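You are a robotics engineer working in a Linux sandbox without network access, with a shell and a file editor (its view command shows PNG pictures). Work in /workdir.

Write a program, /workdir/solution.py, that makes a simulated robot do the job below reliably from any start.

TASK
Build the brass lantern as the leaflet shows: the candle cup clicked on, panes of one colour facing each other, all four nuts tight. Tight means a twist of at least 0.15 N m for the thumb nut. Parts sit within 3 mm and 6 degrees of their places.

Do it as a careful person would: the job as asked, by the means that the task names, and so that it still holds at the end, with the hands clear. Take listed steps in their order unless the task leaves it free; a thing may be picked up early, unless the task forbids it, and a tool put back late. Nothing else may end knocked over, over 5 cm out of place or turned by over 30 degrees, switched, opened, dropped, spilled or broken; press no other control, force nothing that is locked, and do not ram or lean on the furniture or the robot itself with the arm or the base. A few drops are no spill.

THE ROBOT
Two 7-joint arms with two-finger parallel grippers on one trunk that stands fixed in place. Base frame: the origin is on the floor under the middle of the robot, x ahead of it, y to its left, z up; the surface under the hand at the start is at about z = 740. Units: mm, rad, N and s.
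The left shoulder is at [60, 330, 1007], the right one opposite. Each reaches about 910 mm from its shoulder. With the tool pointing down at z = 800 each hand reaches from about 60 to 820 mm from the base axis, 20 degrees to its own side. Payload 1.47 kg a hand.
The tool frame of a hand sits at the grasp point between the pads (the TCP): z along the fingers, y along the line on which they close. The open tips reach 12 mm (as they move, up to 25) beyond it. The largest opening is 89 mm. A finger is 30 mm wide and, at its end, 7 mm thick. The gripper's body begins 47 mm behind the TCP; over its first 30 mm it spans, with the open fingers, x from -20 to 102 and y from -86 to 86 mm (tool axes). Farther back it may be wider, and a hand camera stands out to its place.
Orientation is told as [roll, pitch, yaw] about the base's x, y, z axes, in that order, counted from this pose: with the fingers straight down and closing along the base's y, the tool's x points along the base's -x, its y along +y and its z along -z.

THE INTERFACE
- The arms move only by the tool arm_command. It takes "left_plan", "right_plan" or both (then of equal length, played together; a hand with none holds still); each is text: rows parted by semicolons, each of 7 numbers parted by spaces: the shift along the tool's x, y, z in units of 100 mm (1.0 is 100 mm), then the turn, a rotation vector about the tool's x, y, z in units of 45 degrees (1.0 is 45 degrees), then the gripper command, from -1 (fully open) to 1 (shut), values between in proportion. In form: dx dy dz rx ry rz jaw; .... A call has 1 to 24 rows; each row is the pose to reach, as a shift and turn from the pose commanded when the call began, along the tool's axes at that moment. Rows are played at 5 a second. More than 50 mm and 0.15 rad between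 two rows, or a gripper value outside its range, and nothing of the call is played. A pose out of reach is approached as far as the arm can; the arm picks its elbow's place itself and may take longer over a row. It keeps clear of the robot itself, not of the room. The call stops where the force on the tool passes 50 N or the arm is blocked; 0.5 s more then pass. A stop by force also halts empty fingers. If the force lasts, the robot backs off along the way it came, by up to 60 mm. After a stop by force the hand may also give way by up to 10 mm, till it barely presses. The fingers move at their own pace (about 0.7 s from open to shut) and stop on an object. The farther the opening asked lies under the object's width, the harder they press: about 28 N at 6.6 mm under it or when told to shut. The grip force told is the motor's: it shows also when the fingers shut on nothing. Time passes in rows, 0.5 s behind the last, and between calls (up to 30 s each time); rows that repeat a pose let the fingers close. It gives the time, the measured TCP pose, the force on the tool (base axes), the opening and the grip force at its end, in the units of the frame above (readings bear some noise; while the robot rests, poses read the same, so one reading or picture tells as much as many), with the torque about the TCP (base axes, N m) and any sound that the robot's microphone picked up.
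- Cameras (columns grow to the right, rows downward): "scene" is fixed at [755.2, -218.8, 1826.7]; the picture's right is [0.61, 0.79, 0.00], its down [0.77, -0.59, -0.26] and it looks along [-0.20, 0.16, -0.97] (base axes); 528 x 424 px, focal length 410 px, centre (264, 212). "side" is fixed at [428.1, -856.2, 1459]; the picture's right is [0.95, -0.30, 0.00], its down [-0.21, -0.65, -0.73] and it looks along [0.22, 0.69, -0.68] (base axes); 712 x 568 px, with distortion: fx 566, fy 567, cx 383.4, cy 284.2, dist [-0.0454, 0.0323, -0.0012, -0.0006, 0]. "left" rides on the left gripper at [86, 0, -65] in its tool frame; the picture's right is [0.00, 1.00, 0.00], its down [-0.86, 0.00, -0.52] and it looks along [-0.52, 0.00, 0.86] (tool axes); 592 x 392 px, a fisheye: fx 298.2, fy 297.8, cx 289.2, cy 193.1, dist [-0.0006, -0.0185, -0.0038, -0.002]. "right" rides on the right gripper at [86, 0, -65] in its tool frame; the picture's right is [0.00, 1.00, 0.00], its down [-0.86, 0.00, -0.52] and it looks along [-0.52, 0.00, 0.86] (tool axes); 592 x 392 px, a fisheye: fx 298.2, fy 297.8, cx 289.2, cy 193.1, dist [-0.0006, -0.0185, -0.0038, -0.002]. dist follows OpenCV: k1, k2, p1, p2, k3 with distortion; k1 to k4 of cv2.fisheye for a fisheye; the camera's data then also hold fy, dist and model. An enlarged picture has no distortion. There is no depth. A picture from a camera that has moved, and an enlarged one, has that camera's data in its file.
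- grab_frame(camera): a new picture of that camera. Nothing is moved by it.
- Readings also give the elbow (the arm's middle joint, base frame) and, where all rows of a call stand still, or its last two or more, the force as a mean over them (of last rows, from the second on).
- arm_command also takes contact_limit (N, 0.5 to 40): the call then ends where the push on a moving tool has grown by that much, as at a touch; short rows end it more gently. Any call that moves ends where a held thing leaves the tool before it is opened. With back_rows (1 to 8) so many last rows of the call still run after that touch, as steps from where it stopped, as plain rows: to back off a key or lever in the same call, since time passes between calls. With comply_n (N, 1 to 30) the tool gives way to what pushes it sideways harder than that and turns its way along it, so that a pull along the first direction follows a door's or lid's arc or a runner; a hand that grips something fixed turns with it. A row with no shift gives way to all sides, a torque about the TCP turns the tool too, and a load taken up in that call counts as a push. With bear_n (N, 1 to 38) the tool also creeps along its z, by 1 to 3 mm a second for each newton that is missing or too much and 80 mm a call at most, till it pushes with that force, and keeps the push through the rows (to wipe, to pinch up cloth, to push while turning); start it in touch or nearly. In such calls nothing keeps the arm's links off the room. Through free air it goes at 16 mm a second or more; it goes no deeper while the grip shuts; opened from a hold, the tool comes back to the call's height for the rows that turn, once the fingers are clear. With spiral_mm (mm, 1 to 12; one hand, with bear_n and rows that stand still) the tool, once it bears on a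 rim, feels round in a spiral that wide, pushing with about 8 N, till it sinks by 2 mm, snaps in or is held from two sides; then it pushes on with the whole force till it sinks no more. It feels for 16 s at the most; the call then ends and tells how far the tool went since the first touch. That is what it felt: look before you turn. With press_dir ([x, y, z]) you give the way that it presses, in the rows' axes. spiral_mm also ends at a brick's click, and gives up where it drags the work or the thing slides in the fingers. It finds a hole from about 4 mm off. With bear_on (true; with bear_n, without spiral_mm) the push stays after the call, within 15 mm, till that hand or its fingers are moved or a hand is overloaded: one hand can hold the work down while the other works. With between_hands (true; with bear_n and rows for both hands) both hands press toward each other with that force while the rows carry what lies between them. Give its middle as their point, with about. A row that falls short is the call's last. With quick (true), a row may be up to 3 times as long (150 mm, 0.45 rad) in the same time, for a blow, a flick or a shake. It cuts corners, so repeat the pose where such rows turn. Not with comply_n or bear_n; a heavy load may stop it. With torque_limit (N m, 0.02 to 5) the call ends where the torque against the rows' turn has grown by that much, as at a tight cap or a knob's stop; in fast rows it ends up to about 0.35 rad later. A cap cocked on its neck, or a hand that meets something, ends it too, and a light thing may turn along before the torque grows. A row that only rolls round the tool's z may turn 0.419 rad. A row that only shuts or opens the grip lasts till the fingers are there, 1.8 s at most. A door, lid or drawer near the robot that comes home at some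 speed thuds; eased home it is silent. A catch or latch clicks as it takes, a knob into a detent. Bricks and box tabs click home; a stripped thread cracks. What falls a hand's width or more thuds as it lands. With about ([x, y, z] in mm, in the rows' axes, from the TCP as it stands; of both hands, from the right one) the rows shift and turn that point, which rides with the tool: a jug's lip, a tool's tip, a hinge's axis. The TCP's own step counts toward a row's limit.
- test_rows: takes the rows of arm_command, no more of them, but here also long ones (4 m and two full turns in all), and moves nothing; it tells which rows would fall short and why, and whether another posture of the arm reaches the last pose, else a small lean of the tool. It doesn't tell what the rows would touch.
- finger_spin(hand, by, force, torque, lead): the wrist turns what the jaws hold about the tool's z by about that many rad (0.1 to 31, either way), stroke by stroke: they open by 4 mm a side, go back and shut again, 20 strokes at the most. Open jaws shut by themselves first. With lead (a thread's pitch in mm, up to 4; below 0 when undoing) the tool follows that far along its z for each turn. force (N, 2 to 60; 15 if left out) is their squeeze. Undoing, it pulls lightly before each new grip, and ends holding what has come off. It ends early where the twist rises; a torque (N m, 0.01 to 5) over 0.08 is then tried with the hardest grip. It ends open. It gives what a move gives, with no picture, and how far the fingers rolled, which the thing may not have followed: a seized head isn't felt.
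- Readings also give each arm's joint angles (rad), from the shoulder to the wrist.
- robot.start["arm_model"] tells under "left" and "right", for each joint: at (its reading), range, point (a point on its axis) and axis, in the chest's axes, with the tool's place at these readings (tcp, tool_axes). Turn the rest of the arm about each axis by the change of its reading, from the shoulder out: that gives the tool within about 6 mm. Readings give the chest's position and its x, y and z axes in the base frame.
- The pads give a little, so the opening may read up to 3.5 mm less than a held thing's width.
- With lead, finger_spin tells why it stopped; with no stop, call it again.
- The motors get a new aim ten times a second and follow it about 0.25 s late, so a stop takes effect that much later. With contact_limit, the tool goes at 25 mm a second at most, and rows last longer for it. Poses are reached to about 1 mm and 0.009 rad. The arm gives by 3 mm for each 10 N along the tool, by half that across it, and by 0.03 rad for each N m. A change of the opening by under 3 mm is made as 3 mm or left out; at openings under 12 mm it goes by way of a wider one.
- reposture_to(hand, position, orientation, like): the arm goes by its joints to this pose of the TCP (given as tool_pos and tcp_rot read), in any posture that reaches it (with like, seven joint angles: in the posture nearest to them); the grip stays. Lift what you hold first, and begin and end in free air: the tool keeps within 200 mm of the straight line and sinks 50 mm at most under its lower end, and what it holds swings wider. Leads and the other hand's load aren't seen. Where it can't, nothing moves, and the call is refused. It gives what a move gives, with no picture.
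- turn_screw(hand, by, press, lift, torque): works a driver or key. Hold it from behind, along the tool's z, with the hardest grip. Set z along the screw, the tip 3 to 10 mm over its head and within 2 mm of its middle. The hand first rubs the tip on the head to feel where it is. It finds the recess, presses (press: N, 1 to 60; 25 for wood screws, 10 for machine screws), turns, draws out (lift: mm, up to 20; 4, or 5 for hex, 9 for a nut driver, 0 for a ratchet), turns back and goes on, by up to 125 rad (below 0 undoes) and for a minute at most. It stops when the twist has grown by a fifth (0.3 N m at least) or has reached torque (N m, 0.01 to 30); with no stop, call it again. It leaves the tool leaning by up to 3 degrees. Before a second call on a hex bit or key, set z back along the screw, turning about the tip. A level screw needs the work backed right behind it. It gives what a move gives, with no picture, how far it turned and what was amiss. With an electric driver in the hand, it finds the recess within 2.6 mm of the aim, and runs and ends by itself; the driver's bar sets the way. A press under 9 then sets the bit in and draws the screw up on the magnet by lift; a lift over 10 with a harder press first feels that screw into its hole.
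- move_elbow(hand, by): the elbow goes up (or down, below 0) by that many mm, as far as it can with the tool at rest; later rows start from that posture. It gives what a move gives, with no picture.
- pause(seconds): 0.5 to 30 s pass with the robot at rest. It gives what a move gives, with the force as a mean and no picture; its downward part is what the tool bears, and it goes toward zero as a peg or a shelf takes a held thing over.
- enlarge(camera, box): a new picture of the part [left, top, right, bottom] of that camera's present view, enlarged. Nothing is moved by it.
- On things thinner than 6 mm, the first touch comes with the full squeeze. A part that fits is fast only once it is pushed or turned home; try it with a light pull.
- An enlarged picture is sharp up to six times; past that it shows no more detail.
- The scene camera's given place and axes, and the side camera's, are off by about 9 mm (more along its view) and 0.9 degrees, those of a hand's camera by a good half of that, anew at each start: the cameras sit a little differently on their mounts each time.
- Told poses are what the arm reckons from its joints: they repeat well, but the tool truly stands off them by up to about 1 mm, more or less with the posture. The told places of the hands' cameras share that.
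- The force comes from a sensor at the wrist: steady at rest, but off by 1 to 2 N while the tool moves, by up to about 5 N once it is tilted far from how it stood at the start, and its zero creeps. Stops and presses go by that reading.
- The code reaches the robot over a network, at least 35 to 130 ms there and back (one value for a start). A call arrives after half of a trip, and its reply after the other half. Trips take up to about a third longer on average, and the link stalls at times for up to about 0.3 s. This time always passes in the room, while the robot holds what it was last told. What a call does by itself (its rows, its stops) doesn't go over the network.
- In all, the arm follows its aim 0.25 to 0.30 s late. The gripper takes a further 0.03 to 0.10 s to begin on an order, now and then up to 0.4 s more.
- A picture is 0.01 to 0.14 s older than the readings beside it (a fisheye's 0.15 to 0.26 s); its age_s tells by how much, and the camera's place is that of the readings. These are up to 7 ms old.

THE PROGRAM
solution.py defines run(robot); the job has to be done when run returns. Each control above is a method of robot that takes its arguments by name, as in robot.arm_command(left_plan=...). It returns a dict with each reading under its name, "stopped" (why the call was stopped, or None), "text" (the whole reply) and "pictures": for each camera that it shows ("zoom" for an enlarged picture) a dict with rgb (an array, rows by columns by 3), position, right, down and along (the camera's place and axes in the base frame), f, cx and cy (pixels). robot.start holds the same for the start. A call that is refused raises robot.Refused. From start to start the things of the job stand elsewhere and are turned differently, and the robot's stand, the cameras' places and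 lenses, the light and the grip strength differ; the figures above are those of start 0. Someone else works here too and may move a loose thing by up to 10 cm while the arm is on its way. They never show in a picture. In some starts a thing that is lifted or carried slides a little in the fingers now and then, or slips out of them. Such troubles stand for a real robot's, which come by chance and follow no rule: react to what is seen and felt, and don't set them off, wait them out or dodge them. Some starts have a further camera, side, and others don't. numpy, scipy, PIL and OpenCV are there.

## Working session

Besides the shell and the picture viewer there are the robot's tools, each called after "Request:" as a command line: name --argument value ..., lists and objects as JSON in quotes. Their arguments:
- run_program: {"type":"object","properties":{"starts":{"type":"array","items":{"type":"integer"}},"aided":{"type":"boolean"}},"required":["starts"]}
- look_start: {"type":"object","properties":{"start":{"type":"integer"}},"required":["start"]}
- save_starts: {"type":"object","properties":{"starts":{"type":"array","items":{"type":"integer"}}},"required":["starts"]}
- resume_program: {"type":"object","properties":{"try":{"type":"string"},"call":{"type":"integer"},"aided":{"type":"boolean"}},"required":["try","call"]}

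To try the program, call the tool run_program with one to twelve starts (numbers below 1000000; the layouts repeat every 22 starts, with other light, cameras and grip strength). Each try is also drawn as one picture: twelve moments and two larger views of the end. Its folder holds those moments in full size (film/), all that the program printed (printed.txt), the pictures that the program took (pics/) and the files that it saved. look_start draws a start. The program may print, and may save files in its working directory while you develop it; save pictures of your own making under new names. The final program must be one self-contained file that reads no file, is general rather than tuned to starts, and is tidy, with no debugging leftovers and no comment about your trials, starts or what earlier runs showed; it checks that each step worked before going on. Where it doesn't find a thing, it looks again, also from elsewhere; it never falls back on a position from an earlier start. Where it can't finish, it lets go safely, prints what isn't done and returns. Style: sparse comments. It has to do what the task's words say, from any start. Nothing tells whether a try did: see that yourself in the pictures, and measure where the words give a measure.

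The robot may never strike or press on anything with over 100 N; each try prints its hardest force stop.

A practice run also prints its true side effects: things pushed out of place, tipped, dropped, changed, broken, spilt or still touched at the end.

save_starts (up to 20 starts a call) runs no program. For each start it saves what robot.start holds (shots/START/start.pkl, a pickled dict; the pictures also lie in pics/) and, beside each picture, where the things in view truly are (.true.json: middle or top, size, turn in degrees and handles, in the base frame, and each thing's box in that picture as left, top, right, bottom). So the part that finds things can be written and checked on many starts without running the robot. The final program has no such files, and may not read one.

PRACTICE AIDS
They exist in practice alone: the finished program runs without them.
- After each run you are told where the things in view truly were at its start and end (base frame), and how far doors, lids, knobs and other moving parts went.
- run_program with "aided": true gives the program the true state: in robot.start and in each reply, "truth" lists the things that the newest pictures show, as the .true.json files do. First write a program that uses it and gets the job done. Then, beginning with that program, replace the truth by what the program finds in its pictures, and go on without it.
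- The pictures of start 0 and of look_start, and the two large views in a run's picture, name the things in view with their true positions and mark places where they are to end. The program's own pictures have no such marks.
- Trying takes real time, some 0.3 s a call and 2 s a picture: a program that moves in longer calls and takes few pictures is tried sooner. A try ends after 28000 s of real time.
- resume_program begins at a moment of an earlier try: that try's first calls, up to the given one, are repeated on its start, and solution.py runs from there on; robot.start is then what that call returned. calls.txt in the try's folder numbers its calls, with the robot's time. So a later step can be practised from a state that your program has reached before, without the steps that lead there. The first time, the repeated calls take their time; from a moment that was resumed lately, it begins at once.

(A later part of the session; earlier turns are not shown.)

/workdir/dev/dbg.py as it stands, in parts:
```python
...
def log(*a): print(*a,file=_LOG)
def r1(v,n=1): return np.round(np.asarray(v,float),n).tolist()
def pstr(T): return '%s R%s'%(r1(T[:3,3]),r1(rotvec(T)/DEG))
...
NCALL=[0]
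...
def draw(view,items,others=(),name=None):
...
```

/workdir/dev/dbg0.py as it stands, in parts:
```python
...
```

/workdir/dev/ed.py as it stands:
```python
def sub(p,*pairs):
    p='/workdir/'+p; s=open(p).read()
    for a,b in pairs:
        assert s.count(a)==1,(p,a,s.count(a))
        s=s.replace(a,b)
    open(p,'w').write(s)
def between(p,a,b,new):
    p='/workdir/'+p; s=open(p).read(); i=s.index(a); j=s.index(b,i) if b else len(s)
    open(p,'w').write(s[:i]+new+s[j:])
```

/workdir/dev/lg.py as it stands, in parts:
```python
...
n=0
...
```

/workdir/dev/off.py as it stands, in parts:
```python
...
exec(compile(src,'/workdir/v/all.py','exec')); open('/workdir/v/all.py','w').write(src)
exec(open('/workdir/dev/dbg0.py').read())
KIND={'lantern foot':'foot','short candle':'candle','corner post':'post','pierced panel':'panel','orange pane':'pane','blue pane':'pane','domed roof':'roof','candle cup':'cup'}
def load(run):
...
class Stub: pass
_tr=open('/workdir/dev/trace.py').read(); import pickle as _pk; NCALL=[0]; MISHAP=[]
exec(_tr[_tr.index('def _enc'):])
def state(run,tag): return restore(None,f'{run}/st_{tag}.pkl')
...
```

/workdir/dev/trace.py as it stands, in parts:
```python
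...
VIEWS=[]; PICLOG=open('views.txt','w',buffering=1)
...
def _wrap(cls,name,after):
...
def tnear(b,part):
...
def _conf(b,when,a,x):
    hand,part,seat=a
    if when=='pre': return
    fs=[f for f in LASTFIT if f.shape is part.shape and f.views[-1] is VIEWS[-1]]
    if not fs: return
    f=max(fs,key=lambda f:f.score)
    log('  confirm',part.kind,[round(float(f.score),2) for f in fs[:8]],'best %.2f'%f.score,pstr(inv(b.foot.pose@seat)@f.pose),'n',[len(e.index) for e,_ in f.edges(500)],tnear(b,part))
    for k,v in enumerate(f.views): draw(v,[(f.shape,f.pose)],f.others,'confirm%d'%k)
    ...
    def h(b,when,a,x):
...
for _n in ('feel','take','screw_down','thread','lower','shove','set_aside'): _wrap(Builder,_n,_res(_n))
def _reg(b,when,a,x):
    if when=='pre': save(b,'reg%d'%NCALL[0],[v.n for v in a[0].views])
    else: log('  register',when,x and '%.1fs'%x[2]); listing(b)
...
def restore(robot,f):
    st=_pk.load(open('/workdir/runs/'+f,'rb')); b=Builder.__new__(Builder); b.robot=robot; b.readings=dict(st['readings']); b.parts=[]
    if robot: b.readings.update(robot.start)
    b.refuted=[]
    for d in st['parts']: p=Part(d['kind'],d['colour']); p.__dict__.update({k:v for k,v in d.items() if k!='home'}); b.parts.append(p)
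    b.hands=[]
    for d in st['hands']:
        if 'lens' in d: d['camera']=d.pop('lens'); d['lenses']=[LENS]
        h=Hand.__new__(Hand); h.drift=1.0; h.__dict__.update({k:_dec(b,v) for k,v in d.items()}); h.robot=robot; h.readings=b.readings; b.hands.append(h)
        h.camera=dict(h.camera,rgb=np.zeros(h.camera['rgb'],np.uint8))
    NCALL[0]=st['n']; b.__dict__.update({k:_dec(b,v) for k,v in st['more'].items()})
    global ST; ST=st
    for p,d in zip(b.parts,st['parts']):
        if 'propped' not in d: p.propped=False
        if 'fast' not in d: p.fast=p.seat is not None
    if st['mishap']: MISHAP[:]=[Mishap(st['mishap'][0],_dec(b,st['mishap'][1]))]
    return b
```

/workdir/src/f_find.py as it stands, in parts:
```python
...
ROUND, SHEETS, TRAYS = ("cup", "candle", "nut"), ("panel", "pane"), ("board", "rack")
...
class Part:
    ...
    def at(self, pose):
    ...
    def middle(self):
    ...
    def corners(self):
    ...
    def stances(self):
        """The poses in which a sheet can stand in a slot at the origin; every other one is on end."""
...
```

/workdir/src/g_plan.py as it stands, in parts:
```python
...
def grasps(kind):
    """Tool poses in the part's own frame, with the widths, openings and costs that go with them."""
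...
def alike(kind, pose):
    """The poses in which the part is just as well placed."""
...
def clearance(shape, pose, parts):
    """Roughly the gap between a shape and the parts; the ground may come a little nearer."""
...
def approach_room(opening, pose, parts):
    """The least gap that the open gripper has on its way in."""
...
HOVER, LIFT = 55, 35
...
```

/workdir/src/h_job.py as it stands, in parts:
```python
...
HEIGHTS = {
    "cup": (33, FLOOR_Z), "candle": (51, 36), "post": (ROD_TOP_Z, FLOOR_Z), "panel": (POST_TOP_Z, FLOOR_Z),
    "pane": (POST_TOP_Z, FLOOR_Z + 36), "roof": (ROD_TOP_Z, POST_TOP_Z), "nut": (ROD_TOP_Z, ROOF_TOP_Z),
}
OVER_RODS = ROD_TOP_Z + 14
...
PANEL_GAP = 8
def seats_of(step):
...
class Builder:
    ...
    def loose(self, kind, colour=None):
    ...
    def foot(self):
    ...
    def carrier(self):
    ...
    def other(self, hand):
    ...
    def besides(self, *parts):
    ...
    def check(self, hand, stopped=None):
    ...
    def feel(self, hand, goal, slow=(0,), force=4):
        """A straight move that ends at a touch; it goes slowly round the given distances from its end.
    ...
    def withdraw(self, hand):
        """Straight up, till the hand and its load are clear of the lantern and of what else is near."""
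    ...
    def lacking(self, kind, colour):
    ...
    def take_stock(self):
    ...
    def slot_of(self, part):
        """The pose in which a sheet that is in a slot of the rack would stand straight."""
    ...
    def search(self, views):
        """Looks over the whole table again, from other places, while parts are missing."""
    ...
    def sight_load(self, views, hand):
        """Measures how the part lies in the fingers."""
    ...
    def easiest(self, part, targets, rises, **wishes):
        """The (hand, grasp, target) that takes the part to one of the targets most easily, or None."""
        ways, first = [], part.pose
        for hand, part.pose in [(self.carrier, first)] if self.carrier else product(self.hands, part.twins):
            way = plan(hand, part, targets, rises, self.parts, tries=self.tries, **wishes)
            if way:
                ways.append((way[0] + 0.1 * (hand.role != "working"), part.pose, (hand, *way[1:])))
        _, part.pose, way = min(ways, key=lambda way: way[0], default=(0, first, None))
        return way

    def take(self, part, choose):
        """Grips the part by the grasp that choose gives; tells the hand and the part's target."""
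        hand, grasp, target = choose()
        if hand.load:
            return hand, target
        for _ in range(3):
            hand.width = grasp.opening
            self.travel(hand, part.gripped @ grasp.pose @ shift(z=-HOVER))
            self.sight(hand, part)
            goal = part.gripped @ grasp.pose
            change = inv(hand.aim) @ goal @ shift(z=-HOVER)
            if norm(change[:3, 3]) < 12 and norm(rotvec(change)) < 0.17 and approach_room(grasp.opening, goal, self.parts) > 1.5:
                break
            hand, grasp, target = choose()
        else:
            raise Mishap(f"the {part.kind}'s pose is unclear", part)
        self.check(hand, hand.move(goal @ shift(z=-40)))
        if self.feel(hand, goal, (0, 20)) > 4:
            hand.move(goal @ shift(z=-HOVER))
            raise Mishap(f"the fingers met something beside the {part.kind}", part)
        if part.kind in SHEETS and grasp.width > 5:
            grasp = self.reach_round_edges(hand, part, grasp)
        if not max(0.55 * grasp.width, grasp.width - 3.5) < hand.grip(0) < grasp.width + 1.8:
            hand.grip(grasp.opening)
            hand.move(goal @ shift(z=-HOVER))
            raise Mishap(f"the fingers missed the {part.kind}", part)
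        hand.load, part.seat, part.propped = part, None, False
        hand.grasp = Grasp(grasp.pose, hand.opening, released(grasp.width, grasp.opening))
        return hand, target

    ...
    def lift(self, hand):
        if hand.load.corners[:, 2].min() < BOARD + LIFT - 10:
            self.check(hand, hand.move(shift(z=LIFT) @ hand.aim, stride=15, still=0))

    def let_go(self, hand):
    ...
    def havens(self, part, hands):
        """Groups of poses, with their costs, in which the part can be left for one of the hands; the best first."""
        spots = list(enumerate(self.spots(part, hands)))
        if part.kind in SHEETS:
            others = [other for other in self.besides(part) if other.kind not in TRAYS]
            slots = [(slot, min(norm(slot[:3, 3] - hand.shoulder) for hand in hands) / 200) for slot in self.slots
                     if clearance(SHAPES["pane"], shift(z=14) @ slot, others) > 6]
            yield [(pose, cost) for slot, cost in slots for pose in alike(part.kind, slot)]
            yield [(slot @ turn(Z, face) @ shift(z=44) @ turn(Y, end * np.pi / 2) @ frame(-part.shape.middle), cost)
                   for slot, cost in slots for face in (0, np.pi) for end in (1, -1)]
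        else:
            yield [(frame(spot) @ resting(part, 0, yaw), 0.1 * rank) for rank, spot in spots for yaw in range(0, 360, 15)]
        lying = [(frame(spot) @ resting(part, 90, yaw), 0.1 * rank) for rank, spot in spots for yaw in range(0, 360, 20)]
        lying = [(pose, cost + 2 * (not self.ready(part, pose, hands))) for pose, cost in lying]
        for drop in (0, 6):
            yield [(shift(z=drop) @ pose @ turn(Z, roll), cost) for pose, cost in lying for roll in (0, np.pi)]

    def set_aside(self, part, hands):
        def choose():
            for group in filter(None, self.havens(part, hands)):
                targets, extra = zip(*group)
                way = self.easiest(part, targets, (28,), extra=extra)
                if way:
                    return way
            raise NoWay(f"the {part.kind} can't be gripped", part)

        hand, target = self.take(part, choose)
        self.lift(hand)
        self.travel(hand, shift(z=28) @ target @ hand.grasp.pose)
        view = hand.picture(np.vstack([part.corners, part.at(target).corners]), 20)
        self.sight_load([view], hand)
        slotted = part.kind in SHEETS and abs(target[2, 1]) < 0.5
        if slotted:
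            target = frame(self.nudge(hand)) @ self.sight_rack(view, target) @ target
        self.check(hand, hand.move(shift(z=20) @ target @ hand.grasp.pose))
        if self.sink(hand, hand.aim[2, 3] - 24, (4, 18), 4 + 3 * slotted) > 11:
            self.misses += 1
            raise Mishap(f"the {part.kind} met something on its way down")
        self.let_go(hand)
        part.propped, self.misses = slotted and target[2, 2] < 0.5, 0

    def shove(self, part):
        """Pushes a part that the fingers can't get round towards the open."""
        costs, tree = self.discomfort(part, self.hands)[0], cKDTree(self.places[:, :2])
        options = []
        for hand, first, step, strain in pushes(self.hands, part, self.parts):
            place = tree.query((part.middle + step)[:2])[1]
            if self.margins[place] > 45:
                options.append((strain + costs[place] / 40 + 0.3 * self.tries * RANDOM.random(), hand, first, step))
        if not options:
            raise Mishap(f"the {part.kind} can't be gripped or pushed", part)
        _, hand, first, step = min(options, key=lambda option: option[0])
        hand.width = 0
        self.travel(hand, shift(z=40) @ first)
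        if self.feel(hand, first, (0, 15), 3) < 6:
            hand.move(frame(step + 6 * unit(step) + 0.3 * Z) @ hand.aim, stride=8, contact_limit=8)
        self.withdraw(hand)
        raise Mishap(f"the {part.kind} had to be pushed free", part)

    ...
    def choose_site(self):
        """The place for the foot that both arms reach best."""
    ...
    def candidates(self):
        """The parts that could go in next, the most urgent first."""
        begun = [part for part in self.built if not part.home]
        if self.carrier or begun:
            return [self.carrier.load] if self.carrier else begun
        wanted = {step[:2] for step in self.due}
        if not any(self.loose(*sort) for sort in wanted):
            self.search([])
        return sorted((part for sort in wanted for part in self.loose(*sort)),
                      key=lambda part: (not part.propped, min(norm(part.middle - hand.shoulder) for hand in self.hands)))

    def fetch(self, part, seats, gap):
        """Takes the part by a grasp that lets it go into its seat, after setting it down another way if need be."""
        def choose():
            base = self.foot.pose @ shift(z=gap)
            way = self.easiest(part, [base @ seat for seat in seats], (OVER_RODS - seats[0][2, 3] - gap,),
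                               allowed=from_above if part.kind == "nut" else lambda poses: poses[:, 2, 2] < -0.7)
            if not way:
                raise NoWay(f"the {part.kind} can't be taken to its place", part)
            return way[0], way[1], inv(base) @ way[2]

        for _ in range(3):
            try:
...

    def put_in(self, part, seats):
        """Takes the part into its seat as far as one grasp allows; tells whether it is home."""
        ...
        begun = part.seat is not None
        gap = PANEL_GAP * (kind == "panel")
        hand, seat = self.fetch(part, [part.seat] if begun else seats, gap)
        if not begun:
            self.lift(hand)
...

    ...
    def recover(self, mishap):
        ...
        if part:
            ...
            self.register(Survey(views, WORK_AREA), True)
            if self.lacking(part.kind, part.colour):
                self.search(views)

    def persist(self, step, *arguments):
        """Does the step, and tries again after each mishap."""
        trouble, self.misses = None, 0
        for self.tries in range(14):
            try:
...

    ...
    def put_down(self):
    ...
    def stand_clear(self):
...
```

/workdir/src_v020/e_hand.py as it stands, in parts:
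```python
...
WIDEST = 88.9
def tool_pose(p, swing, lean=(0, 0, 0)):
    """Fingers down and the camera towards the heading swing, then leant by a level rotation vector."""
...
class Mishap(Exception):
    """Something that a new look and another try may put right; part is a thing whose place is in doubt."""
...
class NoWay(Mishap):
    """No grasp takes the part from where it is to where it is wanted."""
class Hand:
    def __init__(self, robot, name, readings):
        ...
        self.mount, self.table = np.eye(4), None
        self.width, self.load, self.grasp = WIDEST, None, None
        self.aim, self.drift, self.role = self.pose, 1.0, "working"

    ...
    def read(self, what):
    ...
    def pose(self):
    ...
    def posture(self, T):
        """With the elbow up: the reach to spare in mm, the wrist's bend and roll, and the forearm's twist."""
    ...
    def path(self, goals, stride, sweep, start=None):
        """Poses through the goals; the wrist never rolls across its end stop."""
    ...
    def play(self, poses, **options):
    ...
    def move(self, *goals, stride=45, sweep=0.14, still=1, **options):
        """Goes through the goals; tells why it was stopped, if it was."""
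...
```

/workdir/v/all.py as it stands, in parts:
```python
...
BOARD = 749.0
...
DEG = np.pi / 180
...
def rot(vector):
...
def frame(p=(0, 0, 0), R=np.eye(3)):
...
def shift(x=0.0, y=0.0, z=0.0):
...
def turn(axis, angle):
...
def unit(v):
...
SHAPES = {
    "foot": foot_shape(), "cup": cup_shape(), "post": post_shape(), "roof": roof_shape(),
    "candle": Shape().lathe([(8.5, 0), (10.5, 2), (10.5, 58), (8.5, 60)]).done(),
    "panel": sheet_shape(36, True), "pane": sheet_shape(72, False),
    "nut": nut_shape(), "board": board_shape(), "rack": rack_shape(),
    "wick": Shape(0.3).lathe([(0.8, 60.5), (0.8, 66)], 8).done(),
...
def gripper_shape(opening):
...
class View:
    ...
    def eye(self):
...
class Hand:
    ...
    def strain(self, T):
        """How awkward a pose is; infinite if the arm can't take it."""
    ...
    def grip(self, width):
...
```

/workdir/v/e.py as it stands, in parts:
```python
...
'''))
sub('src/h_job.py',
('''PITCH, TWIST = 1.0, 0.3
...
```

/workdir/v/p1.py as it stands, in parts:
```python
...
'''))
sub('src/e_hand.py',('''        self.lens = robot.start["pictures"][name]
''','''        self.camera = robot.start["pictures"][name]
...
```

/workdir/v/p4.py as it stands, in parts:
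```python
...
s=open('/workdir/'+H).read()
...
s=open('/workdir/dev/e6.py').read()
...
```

```bash
cd /workdir; cat > /tmp/p2.py <<'EOF'
import sys; sys.path.insert(0,'/workdir/dev')
from ed import *
sub('src/e_hand.py',
('''        self.width, self.load, self.grasp = WIDEST, None, None
''','''        self.width, self.load, self.grasp, self.tare = WIDEST, None, None, 0.0
'''))
sub('src/h_job.py',
('''        ways, first = [], part.pose
        for hand, part.pose in [(self.carrier, first)] if self.carrier else product(self.hands, part.twins):
''','''        ways, first = [], part.pose
        for hand, part.pose in [(hand, first) for hand in self.hands if hand.load is part] or product(self.hands, part.twins):
'''),
('''        self.check(hand, hand.move(goal @ shift(z=-40)))
''','''        hand.tare = hand.read("force")[2]
        self.check(hand, hand.move(goal @ shift(z=-40)))
'''),
('''        if hand.load.corners[:, 2].min() < BOARD + LIFT - 10:
            self.check(hand, hand.move(shift(z=LIFT) @ hand.aim, stride=15, still=0))
''','''        """Raises the load off the ground; if it is too heavy, it has caught on something and is put back."""
        part, start = hand.load, hand.aim
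        if part.corners[:, 2].min() < BOARD + LIFT - 10:
            self.check(hand, hand.move(shift(z=LIFT) @ start, stride=15))
            if hand.tare - hand.read("force")[2] > (6.5 if part.kind == "roof" else 4):
                self.feel(hand, start, (0, 10), 10)
                self.let_go(hand)
                raise Mishap(f"the {part.kind} is caught on something", part)
'''),
('''            yield [(pose, cost) for slot, cost in slots for pose in alike(part.kind, slot)]
            yield [(slot @ turn(Z, face) @ shift(z=44) @ turn(Y, end * np.pi / 2) @ frame(-part.shape.middle), cost)
                   for slot, cost in slots for face in (0, np.pi) for end in (1, -1)]
''','''            if abs(part.pose[2, 2]) > 0.9:
                yield [(slot @ stance, cost) for slot, cost in slots for stance in part.stances[::4]]
            yield [(slot @ stance, cost) for slot, cost in slots for stance in part.stances[1::2]]
'''),
('''    def set_aside(self, part, hands):
        def choose():
            for group in filter(None, self.havens(part, hands)):
                targets, extra = zip(*group)
                way = self.easiest(part, targets, (28,), extra=extra)
                if way:
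                    return way
            raise NoWay(f"the {part.kind} can't be gripped", part)

        hand, target = self.take(part, choose)
''','''    def dead_end(self, part, seats):
        """Whether a sheet stands in a slot from which it can't be taken to one of the seats."""
        trial = copy(self)
        trial.parts = [part] + [other for other in self.parts if other.shape is not part.shape or other.pose is not part.origin]
        return self.slot_of(part) is not None and not trial.way_in(part, seats)

    def way_aside(self, part, hands, seats):
        for group in self.havens(part, hands):
            while group:
                targets, extra = zip(*group)
                way = self.easiest(part, targets, (28,), extra=extra)
                if not way:
                    break
                moved, trial = part.at(way[2]), copy(self)
                trial.parts = [moved, *self.besides(part)]
                if not seats or self.slot_of(moved) is None or trial.way_in(moved, seats):
                    return way
                group = [(pose, cost) for pose, cost in group if norm(part.at(pose).middle - moved.middle) > 1]
        return None

    def set_aside(self, part, hands, seats=None):
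        """Leaves the part where one of the hands can take it anew; in a slot only if it gets to a seat from there."""
        hand, target = self.take(part, lambda: self.way_aside(part, hands, seats))
'''),
('''        slotted = part.kind in SHEETS and abs(target[2, 1]) < 0.5
''','''        slotted = self.slot_of(part.at(target)) is not None
'''),
('''        part.propped, self.misses = slotted and target[2, 2] < 0.5, 0
''','''        self.misses = 0
'''),
('''        """Grips the part by the grasp that choose gives; tells the hand and the part's target."""
        hand, grasp, target = choose()
        if hand.load:
            return hand, target
        for _ in range(3):
            hand.width = grasp.opening
''','''        """Grips the part by the grasp that choose gives; tells the hand and the part's target."""
        for _ in range(3):
            way = choose()
            if not way:
                raise NoWay(f"no grasp suits the {part.kind}", part)
            hand, grasp, target = way
            if hand.load:
                return hand, target
            hand.width = grasp.opening
'''),
('''                break
            hand, grasp, target = choose()
        else:
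''','''                break
        else:
'''),
('''        if self.feel(hand, first, (0, 15), 3) < 6:
            hand.move(frame(step + 6 * unit(step) + 0.3 * Z) @ hand.aim, stride=8, contact_limit=8)
''','''        if part.kind in SHEETS:
            self.feel(hand, shift(z=-6) @ first, (5, 14), 3)
            hand.play([frame(step * t) @ hand.aim for t in np.linspace(0, 1, 24)], bear_n=6, comply_n=12)
        elif self.feel(hand, first, (0, 15), 3) < 6:
            hand.move(frame(step + 6 * unit(step) + 0.3 * Z) @ hand.aim, stride=8, contact_limit=8)
'''),
('''        return sorted((part for sort in wanted for part in self.loose(*sort)),
                      key=lambda part: (not part.propped, min(norm(part.middle - hand.shoulder) for hand in self.hands)))
''','''        return sorted((part for sort in wanted for part in self.loose(*sort)), key=lambda part: (
            not part.propped, self.slot_of(part) is None, min(norm(part.middle - hand.shoulder) for hand in self.hands)))
'''),
('''        gap = PANEL_GAP * (kind == "panel")
        hand, seat = self.fetch(part, [part.seat] if begun else seats, gap)
''','''        hand, (seat, gap) = self.fetch(part, [part.seat] if begun else seats)
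'''),
)
between('src/h_job.py','    def dead_end(','    def way_aside(','')
between('src/h_job.py','    def fetch(self','    def put_in(','''    def way_in(self, part, seats):
        """The (hand, grasp, (seat, gap)) that takes the part to within the gap of one of the seats, or None.

        A sheet that can only be held aslant is started into its grooves and slides the rest of the way."""
        entry, height = HEIGHTS[part.kind]
        gaps = [(PANEL_GAP * (part.kind == "panel"), 0.7)]
        if part.kind in SHEETS and part.seat is None:
            gaps += [(entry - height - started, 0.45) for started in (30, 18)]
        for gap, steep in gaps:
            base = self.foot.pose @ shift(z=gap)
            way = self.easiest(part, [base @ seat for seat in seats], (OVER_RODS - height - gap,),
                               allowed=from_above if part.kind == "nut" else lambda poses: poses[:, 2, 2] < -steep)
            if way:
                return way[0], way[1], (inv(base) @ way[2], gap)
        return None

    def fetch(self, part, seats):
        """Takes the part by a grasp that lets it go into its seat, after setting it down another way if need be."""
        for _ in range(3):
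            try:
                return self.take(part, lambda: self.way_in(part, seats))
            except NoWay:
                if part.seat is not None:
                    raise
                top = self.foot.pose @ tool_pose((*seats[0][:2, 3], OVER_RODS + 2 * part.shape.middle[2] + 10), 0)
                hands = sorted(self.hands, key=lambda hand: -hand.posture(top)[0])
                self.set_aside(part, hands if hands[1].posture(top)[0] > 15 else hands[:1], seats)
        return self.take(part, lambda: self.way_in(part, seats))

''')
sub('dev/trace.py',("f.shape is part.shape and f.views[-1] is VIEWS[-1]","f.shape is part.shape and f.views and f.views[-1] is VIEWS[-1]"),
("def _reg(b,when,a,x):","""def _insp(b,when,a,x):
    if when=='pre': return [(p.kind,'p'*p.propped,round(float(p.score),2)) for p in a[0]]
    if when=='post':
        log('  inspect',r1(a[0][0].middle,0),[(*w,round(float(p.score),2),'t%.0f'%(np.arccos(np.clip(p.pose[2,2],-1,1))/DEG)) for w,p in zip(x[0],a[0])],tnear(b,a[0][0]))
        p=max(a[0],key=lambda p:p.score); cv2.imwrite('d%03d_inspect.jpg'%NCALL[0],np.hstack([cv2.resize(draw(v,[(p.shape,p.pose)]),(400,400)) for v in VIEWS]))
_wrap(Builder,'inspect',_insp)
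def _reg(b,when,a,x):"""),
("h.drift=1.0;","h.drift=1.0; h.tare=0.0;"))
EOF
python3 /tmp/p2.py && dev/build.sh e6
cat > dev/t37.py <<'EOF'
exec(open('/workdir/dev/off.py').read())
# on-end sheets in each free slot: which way into the lantern?
for run in sys.argv[1:]:
  for k in (6,7,8,9,10,13):
    try: b=state(run,'fit%d'%k)
    except FileNotFoundError: continue
    for p in b.built: p.fast=True
    b.tries=0; b.search=lambda v:None; part=b.candidates()[0]
    if part.kind not in SHEETS: continue
    step=next(s for s in b.due if s.colour==part.colour); seats=seats_of(step); res=[]; t0=time.time()
    others=[o for o in b.besides(part) if o.kind not in TRAYS]
    for slot in b.slots:
        if clearance(SHAPES["pane"], shift(z=14) @ slot, others) > 6:
            part.pose=slot@part.stances[1]; assert b.slot_of(part) is not None
            w=b.way_in(part,seats)
            res.append('X' if not w else '%s g%d %.0f/%.0f'%(w[0].name[0],w[2][1],*(np.arccos(-(T@w[1].pose)[2,2])/DEG for T in(part.pose,np.eye(4)))))
    print(run[9:],k,part.kind,res,'%.0fs'%(time.time()-t0),flush=True)
EOF
(python3 dev/t37.py 019_start22 019_start23 019_start26 > v/o1.txt 2>&1 &  python3 dev/t37.py 019_start24 019_start25 019_start39 > v/o2.txt 2>&1; wait); cat v/o1.txt v/o2.txt
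```

```text
2324 solution.py
22 6 panel ['l g80 40/50'] 1s
22 7 panel ['X', 'r g92 30/60'] 3s
22 8 panel ['l g80 40/50', 'l g80 40/50', 'l g80 40/50'] 3s
22 9 panel ['X', 'r g92 30/60', 'r g80 40/50', 'X'] 4s
22 10 pane ['l g56 60/30', 'r g44 40/50', 'r g56 30/60', 'r g44 40/50', 'X'] 4s
22 13 pane ['l g0 50/40', 'l g0 50/40', 'l g0 50/40', 'l g0 50/40', 'l g0 50/40', 'l g0 50/40', 'l g0 50/40', 'l g0 50/40'] 3s
23 6 panel ['l g80 40/50'] 1s
23 7 panel ['r g80 30/60', 'r g80 30/60'] 1s
23 8 panel ['l g80 40/50', 'l g80 40/50', 'l g80 40/50'] 2s
23 9 panel ['r g80 30/60', 'r g80 30/60', 'r g80 40/50', 'X'] 2s
23 10 pane ['r g44 30/60', 'r g44 40/50', 'r g44 30/60', 'r g44 40/50', 'X'] 1s
23 13 pane ['l g0 50/40', 'l g0 50/40', 'l g0 50/40', 'l g0 50/40', 'l g0 50/40', 'l g0 50/40', 'l g0 50/40', 'l g44 30/60'] 2s
26 6 panel ['l g80 40/50'] 1s
26 7 panel ['X', 'X'] 3s
26 8 panel ['X', 'X', 'X'] 2s
26 9 panel ['X', 'X', 'r g80 40/50', 'r g80 50/40'] 4s
26 10 pane ['l g56 60/30', 'l g0 60/30', 'r g56 30/60', 'r g44 40/50', 'r g0 60/30'] 3s
26 13 pane ['X', 'r g56 40/50', 'X', 'r g44 50/40', 'r g56 45/45', 'r g44 50/40', 'r g0 60/30', 'X'] 4s
24 6 panel ['r g80 40/50', 'r g80 40/50', 'X', 'r g80 40/50', 'l g80 60/30', 'X'] 2s
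24 7 panel ['l g80 40/50', 'l g80 40/50', 'X', 'l g80 40/50', 'l g80 40/50', 'X'] 7s
24 8 panel ['r g80 40/50', 'r g80 40/50', 'X', 'r g80 50/40', 'l g80 60/30', 'X'] 3s
24 9 panel ['l g80 40/50', 'l g80 40/50', 'X', 'l g80 40/50', 'l g80 50/40', 'l g80 40/50'] 5s
24 10 pane ['l g0 50/40', 'l g0 50/40', 'l g44 40/50', 'l g44 40/50', 'l g44 30/60'] 3s
24 13 pane ['l g0 60/30', 'r g0 50/40', 'l g0 60/30', 'l g0 60/30', 'l g0 60/30', 'l g44 50/40', 'l g44 50/40', 'l g44 50/40'] 2s
25 6 panel ['l g80 40/50'] 1s
25 7 panel ['r g80 40/50', 'r g80 40/50'] 1s
25 8 panel ['l g80 40/50', 'l g80 40/50', 'l g80 40/50', 'l g80 40/50'] 2s
Traceback (most recent call last):
  File "/workdir/dev/t37.py", line 8, in <module>
    b.tries=0; b.search=lambda v:None; part=b.candidates()[0]
                                            ~~~~~~~~~~~~~~^^^
IndexError: list index out of range
```

```bash
cd /workdir; cat > dev/t38.py <<'EOF'
exec(open('/workdir/dev/off.py').read())
run,k=sys.argv[1],int(sys.argv[2]); b=state(run,'fit%d'%k)
for p in b.built: p.fast=True
b.tries=0; part=b.candidates()[0]; step=next(s for s in b.due if s.colour==part.colour); seats=seats_of(step)
print('foot',pstr(b.foot.pose),'seat',pstr(b.foot.pose@seats[0]),'rack',pstr(b.loose('rack')[0].pose))
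others=[o for o in b.besides(part) if o.kind not in TRAYS]
poses,widths,openings,costs=grasps(part.kind)
for slot in b.slots:
    if clearance(SHAPES["pane"], shift(z=14) @ slot, others) > 6:
      for st in (1,3):
        part.pose=slot@part.stances[st]
        for h in b.hands:
          for pitch in (30,40,50,60,70):
            sel=np.flatnonzero((widths==3)&(openings==19)&(abs(poses[:,2,2]+np.cos(pitch*DEG))<0.01)&(costs<0.21))
            out=[]
            for i in sel:
                P=part.pose@poses[i]
                if P[2,2]>0: continue
                sp=max(h.strain(T) for T in (P,P@shift(z=-HOVER),shift(z=LIFT)@P)); rp=approach_room(19,P,b.parts)
                for s in seats:
                    Q=b.foot.pose@shift(z=80)@s@poses[i]
                    out.append('%s%s%s%s'%('.P'[int(np.isinf(sp))],'.r'[int(rp<2.5)],'.Q'[int(np.isinf(h.strain(Q)) or np.isinf(h.strain(shift(z=62)@Q)))],'.c'[int(clearance(gripper_shape(19),Q,b.besides(part))<2.5)]))
            print(r1(slot[:2,3],0),st,h.name[0],pitch,*out)
      break
EOF
python3 dev/t38.py 019_start26 7
```

```text
foot [566.1, -60.5, 740.0] R[-0.1, 0.1, 53.3] seat [536.2, -100.5, 764.1] R[0.0, 0.1, 143.3] rack [643.4, 166.8, 739.7] R[0.0, 0.0, -1.4]
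[543.0, 109.0] 1 l 30 .rQ. .rQ. .rQ. .r..
[543.0, 109.0] 1 l 40 .rQ. .rQ. .rQ. .rQ.
[543.0, 109.0] 1 l 50 ..Q. ..Q. .rQ. .rQ.
[543.0, 109.0] 1 l 60 ..Qc ..Qc .rQc .rQc
[543.0, 109.0] 1 l 70 ..Qc ..Qc ..Qc ..Qc
[543.0, 109.0] 1 r 30 Pr.. Pr.. Pr.. Pr..
[543.0, 109.0] 1 r 40 Pr.. Pr.. Pr.. Pr..
[543.0, 109.0] 1 r 50 P... P... Pr.. Pr..
[543.0, 109.0] 1 r 60 P..c P..c Pr.c Pr.c
[543.0, 109.0] 1 r 70 P..c P..c P..c P..c
[543.0, 109.0] 3 l 30 .rQ. .rQ. .r.. .rQ.
[543.0, 109.0] 3 l 40 .rQ. .rQ. .rQ. .rQ.
[543.0, 109.0] 3 l 50 .rQ. .rQ. .rQ. .rQ.
[543.0, 109.0] 3 l 60 .rQc .rQc .rQc .rQc
[543.0, 109.0] 3 l 70 ..Qc ..Qc .rQc .rQc
[543.0, 109.0] 3 r 30 Pr.. Pr.. Pr.. Pr..
[543.0, 109.0] 3 r 40 .r.. .r.. .r.. .r..
[543.0, 109.0] 3 r 50 .r.. .r.. .r.. .r..
[543.0, 109.0] 3 r 60 .r.c .r.c .r.c .r.c
[543.0, 109.0] 3 r 70 ...c ...c .r.c .r.c
```

```bash
cd /workdir; cat > /tmp/p3.py <<'EOF'
import sys; sys.path.insert(0,'/workdir/dev')
from ed import *
sub('src/h_job.py',
('''            if abs(part.pose[2, 2]) > 0.9:
                yield [(slot @ stance, cost) for slot, cost in slots for stance in part.stances[::4]]
            yield [(slot @ stance, cost) for slot, cost in slots for stance in part.stances[1::2]]
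''','''            yield [(slot @ stance, cost) for slot, cost in slots for stance in part.stances[::4]]
            if self.slot_of(part) is None:
                yield [(slot @ stance, cost) for slot, cost in slots for stance in part.stances[1::2]]
'''),
('''                if not seats or self.slot_of(moved) is None or trial.way_in(moved, seats):
                    return way
''','''                if (not seats or self.slot_of(moved) is None or trial.way_in(moved, seats)
                        or moved.pose[2, 2] < 0.5 and trial.way_aside(moved, hands, seats)):
                    return way
'''),
('''        self.sight_load([view], hand)
        slotted =''','''        if hand.grasp.width > 5:
            with suppress(Mishap):
                self.sight_load([view], hand)
        slotted ='''),
('''4 + 3 * slotted) > 11:
''','''4 + 3 * slotted) > 11 and self.misses % 4 < 3:
'''),
('''            if self.lacking(part.kind, part.colour):
                self.search(views)
''','''            if self.lacking(part.kind, part.colour):
                self.search(views)
        if self.tries % 8 == 7:
            self.put_down()
'''),
('for self.tries in range(14):','for self.tries in range(20):'))
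EOF
python3 /tmp/p3.py
cat > dev/e10.py <<'EOF'
def run(robot):
    try:
        b=Builder(robot); b.take_stock(); b.choose_site(); h=b.hands[0]
        for n,(kind,side) in enumerate((('panel',1),('panel',-1),('pane',1))):
            part=sorted([p for p in b.loose(kind) if b.slot_of(p) is not None],key=lambda p:p.middle[0])[1]; home=b.slot_of(part)
            hand,_=b.take(part,lambda:b.easiest(part,[home],(28,)))
            b.lift(hand); x=b.loose('rack')[0].pose[:3,0]*side
            T=frame(x*(16 if kind=='panel' else 33)+2*Z)@home; T=frame(T[:3,3],rot(np.cross(Z,x)*0.3)@T[:3,:3])
            hand.move(shift(z=30)@T@hand.grasp.pose); b.feel(hand,T@hand.grasp.pose); hand.load=None; hand.grip(16); b.withdraw(hand)
            m=Mishap('test',part); b.tries=1; b.recover(m)
            for k in range(2):
                part=[p for p in b.loose(kind) if b.slot_of(p) is None][0]; log('>> before',r1(part.middle),tnear(b,part))
                try: b.shove(part)
                except Mishap as m:
                    log('>>',m); b.recover(m)
                if n: break
            part=[p for p in b.loose(kind) if b.slot_of(p) is None][0]; log('>> after',r1(part.middle),tnear(b,part))
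            def back():
                for _ in range(4):
                    p=b.carrier.load if b.carrier else ([p for p in b.loose(kind) if b.slot_of(p) is None or p.pose[2,2]**2<0.5] or [None])[0]
                    if not p: return
                    try: b.set_aside(p,b.hands)
                    except NoWay: b.shove(p)
            b.persist(back); log('>> back')
        b.stand_clear()
    except Exception as e:
        log(_tb.format_exc()); print(_tb.format_exc()[-500:])
EOF
dev/build.sh e10
```

```text
2350 solution.py
```

Request:
run_program --starts '[53,45]' --aided true

```text
start 53: the program ran to its end; ended at 2731 s after 1078 calls; force stops 0; side effects: none; picture: runs/022_start53/film.png
truly, at the start (base frame, mm): lantern foot middle [736.0, -9.0, 816.0], turned 173.0 degrees; short candle middle [603.0, -170.0, 779.0], turned -79.0 degrees; corner post middle [720.0, -243.0, 804.0], turned -90.0 degrees; pierced panel middle [549.0, 172.0, 767.0], turned -87.0 degrees; orange pane middle [541.0, 292.0, 785.0], turned -87.0 degrees; corner post middle [720.0, -177.0, 804.0], turned -90.0 degrees; pierced panel middle [615.0, 176.0, 767.0], turned -87.0 degrees; blue pane middle [610.0, 296.0, 785.0], turned -87.0 degrees; corner post middle [650.0, -177.0, 804.0], turned -90.0 degrees; pierced panel middle [681.0, 179.0, 767.0], turned -87.0 degrees; orange pane middle [672.0, 299.0, 785.0], turned -87.0 degrees; corner post middle [650.0, -243.0, 804.0], turned -90.0 degrees; pierced panel middle [747.0, 183.0, 767.0], turned -87.0 degrees; blue pane middle [738.0, 303.0, 785.0], turned -87.0 degrees; domed roof middle [707.0, -417.0, 786.0], turned -150.0 degrees; candle cup middle [523.0, -244.0, 762.0], turned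 119.0 degrees
truly, at the end (base frame, mm): lantern foot middle [736.0, -9.0, 816.0], turned 173.0 degrees; short candle middle [603.0, -170.0, 779.0], turned -79.0 degrees; corner post middle [720.0, -243.0, 804.0], turned -90.0 degrees; pierced panel middle [549.0, 172.0, 767.0], turned -87.0 degrees; orange pane middle [540.0, 292.0, 785.0], turned -87.0 degrees; corner post middle [720.0, -177.0, 804.0], turned -90.0 degrees; pierced panel middle [652.0, 180.0, 751.0], turned -87.0 degrees; blue pane middle [611.0, 296.0, 785.0], turned -87.0 degrees; corner post middle [650.0, -177.0, 804.0], turned -90.0 degrees; pierced panel middle [716.0, 491.0, 742.0], turned 93.0 degrees; orange pane middle [672.0, 300.0, 785.0], turned -87.0 degrees; corner post middle [650.0, -243.0, 804.0], turned -90.0 degrees; pierced panel middle [747.0, 184.0, 767.0], turned -87.0 degrees; blue pane middle [737.0, 303.0, 785.0], turned -87.0 degrees; domed roof middle [707.0, -417.0, 786.0], turned -150.0 degrees; candle cup middle [523.0, -244.0, 762.0], turned 119.0 degrees
mishap 78 203s test
mishap 98 267s the panel had to be pushed free
mishap 120 333s the panel had to be pushed free
mishap 141 394s the panel had to be pushed free
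mishap 163 462s the panel had to be pushed free
mishap 186 531s the panel had to be pushed free
mishap 207 593s the panel had to be pushed free
mishap 230 663s the panel had to be pushed free
mishap 252 729s the panel had to be pushed free
mishap 273 791s the panel had to be pushed free
mishap 296 862s the panel had to be pushed free
mishap 317 923s the panel had to be pushed free
mishap 339 992s the panel had to be pushed free
mishap 361 1058s the panel had to be pushed free
mishap 460 1321s test
mishap 480 1390s the panel had to be pushed free
mishap 502 1459s the panel had to be pushed free
mishap 543 1550s the fingers missed the panel
mishap 568 1608s the fingers missed the panel
mishap 593 1667s the fingers missed the panel
mishap 618 1725s the fingers missed the panel
mishap 656 1802s the fingers missed the panel
mishap 681 1860s the fingers missed the panel
mishap 706 1918s the fingers missed the panel
mishap 731 1977s the fingers missed the panel
mishap 756 2036s the fingers missed the panel
mishap 781 2096s the fingers missed the panel
mishap 807 2162s the fingers missed the panel
mishap 832 2222s the fingers missed the panel
mishap 884 2312s the panel slipped out of the fingers
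mishap 911 2374s the fingers missed the panel
mishap 937 2440s the fingers missed the panel
mishap 976 2519s the fingers missed the panel
mishap 1001 2578s the fingers missed the panel
mishap 1040 2655s the fingers missed the panel
 g
    try: r=f(self,*a,**k)
           ~^^^^^^^^^^^^^
  File "solution.py", line 1842, in set_aside
    hand, target = self.take(part, lambda: self.way_aside(part, hands, seats))
                   ~~~~~~~~~^^^^^^^^^^^^^^^^^^^^^^^^^^^^^^^^^^^^^^^^^^^^^^^^^^
  File "solution.py", line 2209, in g
    try: r=f(self,*a,**k)
           ~^^^^^^^^^^^^^
  File "solution.py", line 1739, in take
    raise Mishap(f"the fingers missed the {part.kind}", part)
<run_path>.Mishap: the fingers missed the panel

start 45: the program ran to its end; ended at 2299 s after 803 calls; force stops 0; side effects: none; picture: runs/022_start45/film.png
truly, at the start (base frame, mm): lantern foot middle [692.0, -4.0, 816.0], turned 44.0 degrees; short candle middle [605.0, -163.0, 779.0], turned 134.0 degrees; corner post middle [720.0, -243.0, 804.0], turned -90.0 degrees; pierced panel middle [544.0, 196.0, 767.0], turned -93.0 degrees; orange pane middle [547.0, 316.0, 785.0], turned -93.0 degrees; corner post middle [720.0, -177.0, 804.0], turned -90.0 degrees; pierced panel middle [609.0, 193.0, 767.0], turned -93.0 degrees; blue pane middle [616.0, 313.0, 785.0], turned -93.0 degrees; corner post middle [650.0, -177.0, 804.0], turned -90.0 degrees; pierced panel middle [675.0, 190.0, 767.0], turned -93.0 degrees; orange pane middle [679.0, 310.0, 785.0], turned -93.0 degrees; corner post middle [650.0, -243.0, 804.0], turned -90.0 degrees; pierced panel middle [741.0, 187.0, 767.0], turned -93.0 degrees; blue pane middle [745.0, 307.0, 785.0], turned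 -93.0 degrees; domed roof middle [682.0, -357.0, 786.0], turned -113.0 degrees; candle cup middle [544.0, -155.0, 762.0], turned 163.0 degrees
truly, at the end (base frame, mm): lantern foot middle [692.0, -4.0, 816.0], turned 44.0 degrees; short candle middle [605.0, -163.0, 779.0], turned 134.0 degrees; corner post middle [720.0, -243.0, 804.0], turned -90.0 degrees; pierced panel middle [544.0, 196.0, 767.0], turned -92.0 degrees; orange pane middle [547.0, 316.0, 785.0], turned -92.0 degrees; corner post middle [720.0, -177.0, 804.0], turned -90.0 degrees; pierced panel middle [647.0, 194.0, 751.0], turned -94.0 degrees; blue pane middle [617.0, 313.0, 785.0], turned -92.0 degrees; corner post middle [650.0, -177.0, 804.0], turned -90.0 degrees; pierced panel middle [676.0, 191.0, 767.0], turned -92.0 degrees; orange pane middle [678.0, 311.0, 785.0], turned -92.0 degrees; corner post middle [650.0, -243.0, 804.0], turned -90.0 degrees; pierced panel middle [742.0, 188.0, 767.0], turned -92.0 degrees; blue pane middle [744.0, 308.0, 785.0], turned -92.0 degrees; domed roof middle [682.0, -357.0, 786.0], turned -113.0 degrees; candle cup middle [544.0, -155.0, 762.0], turned 163.0 degrees
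mishap 225 606s test
mishap 262 721s the panel had to be pushed free
mishap 314 868s the panel had to be pushed free
mishap 361 1004s the panel had to be pushed free
mishap 406 1136s the panel had to be pushed free
mishap 451 1271s the panel had to be pushed free
mishap 503 1421s the panel had to be pushed free
mishap 551 1559s the panel had to be pushed free
mishap 588 1669s the panel had to be pushed free
mishap 636 1807s the panel had to be pushed free
mishap 681 1940s the panel had to be pushed free
Traceback (most recent call last):
  File "solution.py", line 2329, in run
    hand,_=b.take(part,lambda:b.easiest(part,[home],(28,)))
           ~~~~~~^^^^^^^^^^^^^^^^^^^^^^^^^^^^^^^^^^^^^^^^^^
  File "solution.py", line 2209, in g
    try: r=f(self,*a,**k)
           ~^^^^^^^^^^^^^
  File "solution.py", line 1739, in take
    raise Mishap(f"the fingers missed the {part.kind}", part)
<run_path>.Mishap: the fingers missed the panel
```

```bash
cd /workdir; grep "inspect" runs/022_start53/log.txt | head -8 | cut -c1-330; echo; python3 dev/lg.py 022_start53 90 121 panel f | grep -v "^    P\|missing" | cut -c1-330 | grep -v "n2[0-9] \|n1[0-9] " ; grep "bear_n" runs/022_start53/log.txt | cut -c1-520 | head -5; grep ">>" runs/022_start53/log.txt | cut -c1-200
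```

```text
  inspect [523.0, -244.0, 764.0] [('cup', '', 0.86, 0.63, 't0'), ('nut', '', 0.81, 0.44, 't14')] truth d[-0.4, -0.4, 1.6] yaw 119.0 tilt 0 z[749.0, 776.0]
  inspect [591.0, -412.0, 763.0] [('nut', '', 0.85, 0.6, 't90')] 
  inspect [523.0, -402.0, 762.0] [('nut', '', 0.73, 0.57, 't90')] 
  inspect [601.0, -532.0, 753.0] [('nut', '', 0.73, 0.66, 't90')] 
  inspect [627.0, -280.0, 762.0] [('nut', '', 0.61, 0.54, 't90')] 
  inspect [652.0, 176.0, 752.0] [('panel', '', 0.83, 0.74, 't90'), ('panel', 'p', 0.78, 0.67, 't90'), ('panel', 'p', 0.78, 0.67, 't90'), ('panel', 'p', 0.78, 0.67, 't90'), ('panel', 'p', 0.78, 0.67, 't90'), ('panel', 'p', 0.78, 0.67, 't90'), ('panel', 'p', 0.78, 0.7, 't90'), ('panel', 'p', 0.78, 0.7, 't90'), ('panel', 'p', 0.78,
  inspect [652.0, 175.0, 751.0] [('panel', '', 0.85, 0.69, 't90'), ('panel', 'p', 0.8, 0.65, 't90'), ('panel', 'p', 0.8, 0.65, 't90'), ('panel', 'p', 0.8, 0.65, 't90'), ('panel', 'p', 0.79, 0.65, 't90'), ('panel', 'p', 0.79, 0.65, 't90'), ('panel', 'p', 0.79, 0.66, 't90'), ('panel', 'p', 0.79, 0.64, 't90'), ('panel', 'p', 0.79, 
  inspect [652.0, 176.0, 751.0] [('panel', '', 0.86, 0.64, 't92'), ('panel', 'p', 0.8, 0.6, 't91'), ('panel', 'p', 0.8, 0.6, 't91'), ('panel', 'p', 0.8, 0.6, 't91'), ('panel', 'p', 0.8, 0.6, 't89'), ('panel', 'p', 0.8, 0.6, 't92'), ('panel', 'p', 0.79, 0.6, 't91'), ('panel', 'p', 0.79, 0.6, 't92'), ('panel', 'p', 0.79, 0.6, 't92

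  inspect [652.0,176.0,752.0] [('panel','',0.83,0.74,'t90'),('panel','p',0.78,0.67,'t90'),('panel','p',0.78,0.67,'t90'),('panel','p',0.78,0.67,'t90'),('panel','p',0.78,0.67,'t
  register post 25.7s
>> before [651.7,176.2,751.6] truth d[-0.3,0.2,0.6] yaw -86.0 tilt 90 z[749.0,752.0]
  #96 260s/233 l arm_c n9 {'contact_limit': 3} -> [653.4,154.4,776.4] F[0.7,-0.2,0.5] op0.0/22.4 ['stopped in row 9']
  feel -> 4.979881512916941 2.1s
  #98 267s/240 l arm_c n4  -> [654.2,134.4,820.2] F[0.6,-0.4,0.3] op0.0/21.0 
  !! shove the panel had to be pushed free
>> the panel had to be pushed free
MISHAP 98 try 1 the panel had to be pushed free
  #99 268s/240 l arm_c n1  -> [654.3,134.5,820.2] F[0.4,-0.2,0.3] op18.9/0.1 
  #100 269s/241 l arm_c n3  -> [654.0,134.4,824.5] F[0.6,-0.2,0.4] op18.9/0.2 
  lantern [736.0,-8.5,740.8] R[-0.1,0.2,83.2] score 0.62 step [0.1,-0.2,0.6] [0.02,0.22,-0.03] truth d[-0.1,0.7,0.2] yaw 173.0 tilt 0 z[740.0,892.0]
  inspect [652.0,175.0,751.0] [('panel','',0.85,0.69,'t90'),('panel','p',0.8,0.65,'t90'),('panel','p',0.8,0.65,'t90'),('panel','p',0.8,0.65,'t90'),('panel','p',0.79,0.65,'t90'
  register post 28.2s
>> before [652.1,174.7,751.3] truth d[0.1,-0.3,0.3] yaw -86.0 tilt 90 z[749.0,752.0]
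  #118 326s/294 l arm_c n9 {'contact_limit': 3} -> [650.6,197.1,776.5] F[0.9,-0.1,0.8] op0.0/21.9 ['stopped in row 8']
  feel -> 5.358407653858553 2.6s
  #120 333s/302 l arm_c n4  -> [649.2,216.9,819.1] F[0.5,0.1,0.4] op0.0/22.6 
  !! shove the panel had to be pushed free
>> the panel had to be pushed free
MISHAP 120 try 1 the panel had to be pushed free
  #121 334s/302 l arm_c n1  -> [649.2,216.9,819.1] F[0.5,0.0,0.4] op18.9/0.0 
  #97 265s/239 l arm_c n24 {'bear_n': 6, 'comply_n': 12} -> [656.1, 136.7, 776.5] F[0.2, 3.1, 6.4] T[0.04, 0.09, -0.01] op0.0/22.4 q[-0.0, 0.8, 0.4, 1.5, -0.4, 0.9, -1.0]  e[1.5, 2.3, 0.1][0.19, -0.22, 0.11]
  #119 331s/301 l arm_c n24 {'bear_n': 6, 'comply_n': 12} -> [650.3, 213.6, 776.6] F[0.0, -2.9, 5.8] T[0.01, 0.07, 0.0] op0.0/22.1 q[-0.2, 0.7, 0.5, 1.6, -0.4, 0.9, -1.1]  e[0.9, -3.5, 0.1][-0.38, -0.31, -0.34]
  #140 393s/359 l arm_c n24 {'bear_n': 6, 'comply_n': 12} -> [651.1, 213.9, 776.4] F[1.0, -3.4, 6.8] T[-0.06, 0.17, 0.02] op0.0/22.0 q[-0.0, 0.7, 0.3, 1.7, -0.2, 0.8, 0.4]  e[1.5, -3.5, -0.1][-0.39, -0.25, -0.12]
  #162 460s/433 l arm_c n24 {'bear_n': 6, 'comply_n': 12} -> [650.2, 215.8, 776.3] F[1.5, -2.9, 5.8] T[0.01, 0.15, 0.01] op0.0/21.8 q[-0.1, 0.7, 0.3, 1.7, -0.3, 0.8, 0.4]  e[0.6, -3.3, 0.0][-0.33, -0.31, -0.12]
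  #185 530s/506 l arm_c n24 {'bear_n': 6, 'comply_n': 12} -> [650.6, 217.8, 776.4] F[1.1, -2.0, 4.4] T[-0.01, 0.09, -0.01] op0.0/22.2 q[-0.3, 0.8, 0.6, 1.6, -0.5, 0.9, -1.0]  e[0.9, -1.8, -0.2][-0.1, -0.18, -0.17]
>> before [651.7, 176.2, 751.6] truth d[-0.3, 0.2, 0.6] yaw -86.0 tilt 90 z[749.0, 752.0]
>> the panel had to be pushed free
>> before [652.1, 174.7, 751.3] truth d[0.1, -0.3, 0.3] yaw -86.0 tilt 90 z[749.0, 752.0]
>> the panel had to be pushed free
>> after [652.2, 175.8, 750.9] truth d[0.2, -0.2, -0.1] yaw -86.0 tilt 90 z[749.0, 752.0]
>> back
>> before [651.6, 178.1, 755.4] truth d[-0.4, 0.1, 1.4] yaw -85.0 tilt 90 z[752.0, 755.0]
>> the panel had to be pushed free
>> after [653.9, 158.2, 754.4] truth d[-0.1, -0.8, 0.4] yaw -85.0 tilt 90 z[752.0, 755.0]
    b.persist(back); log('>> back')
```

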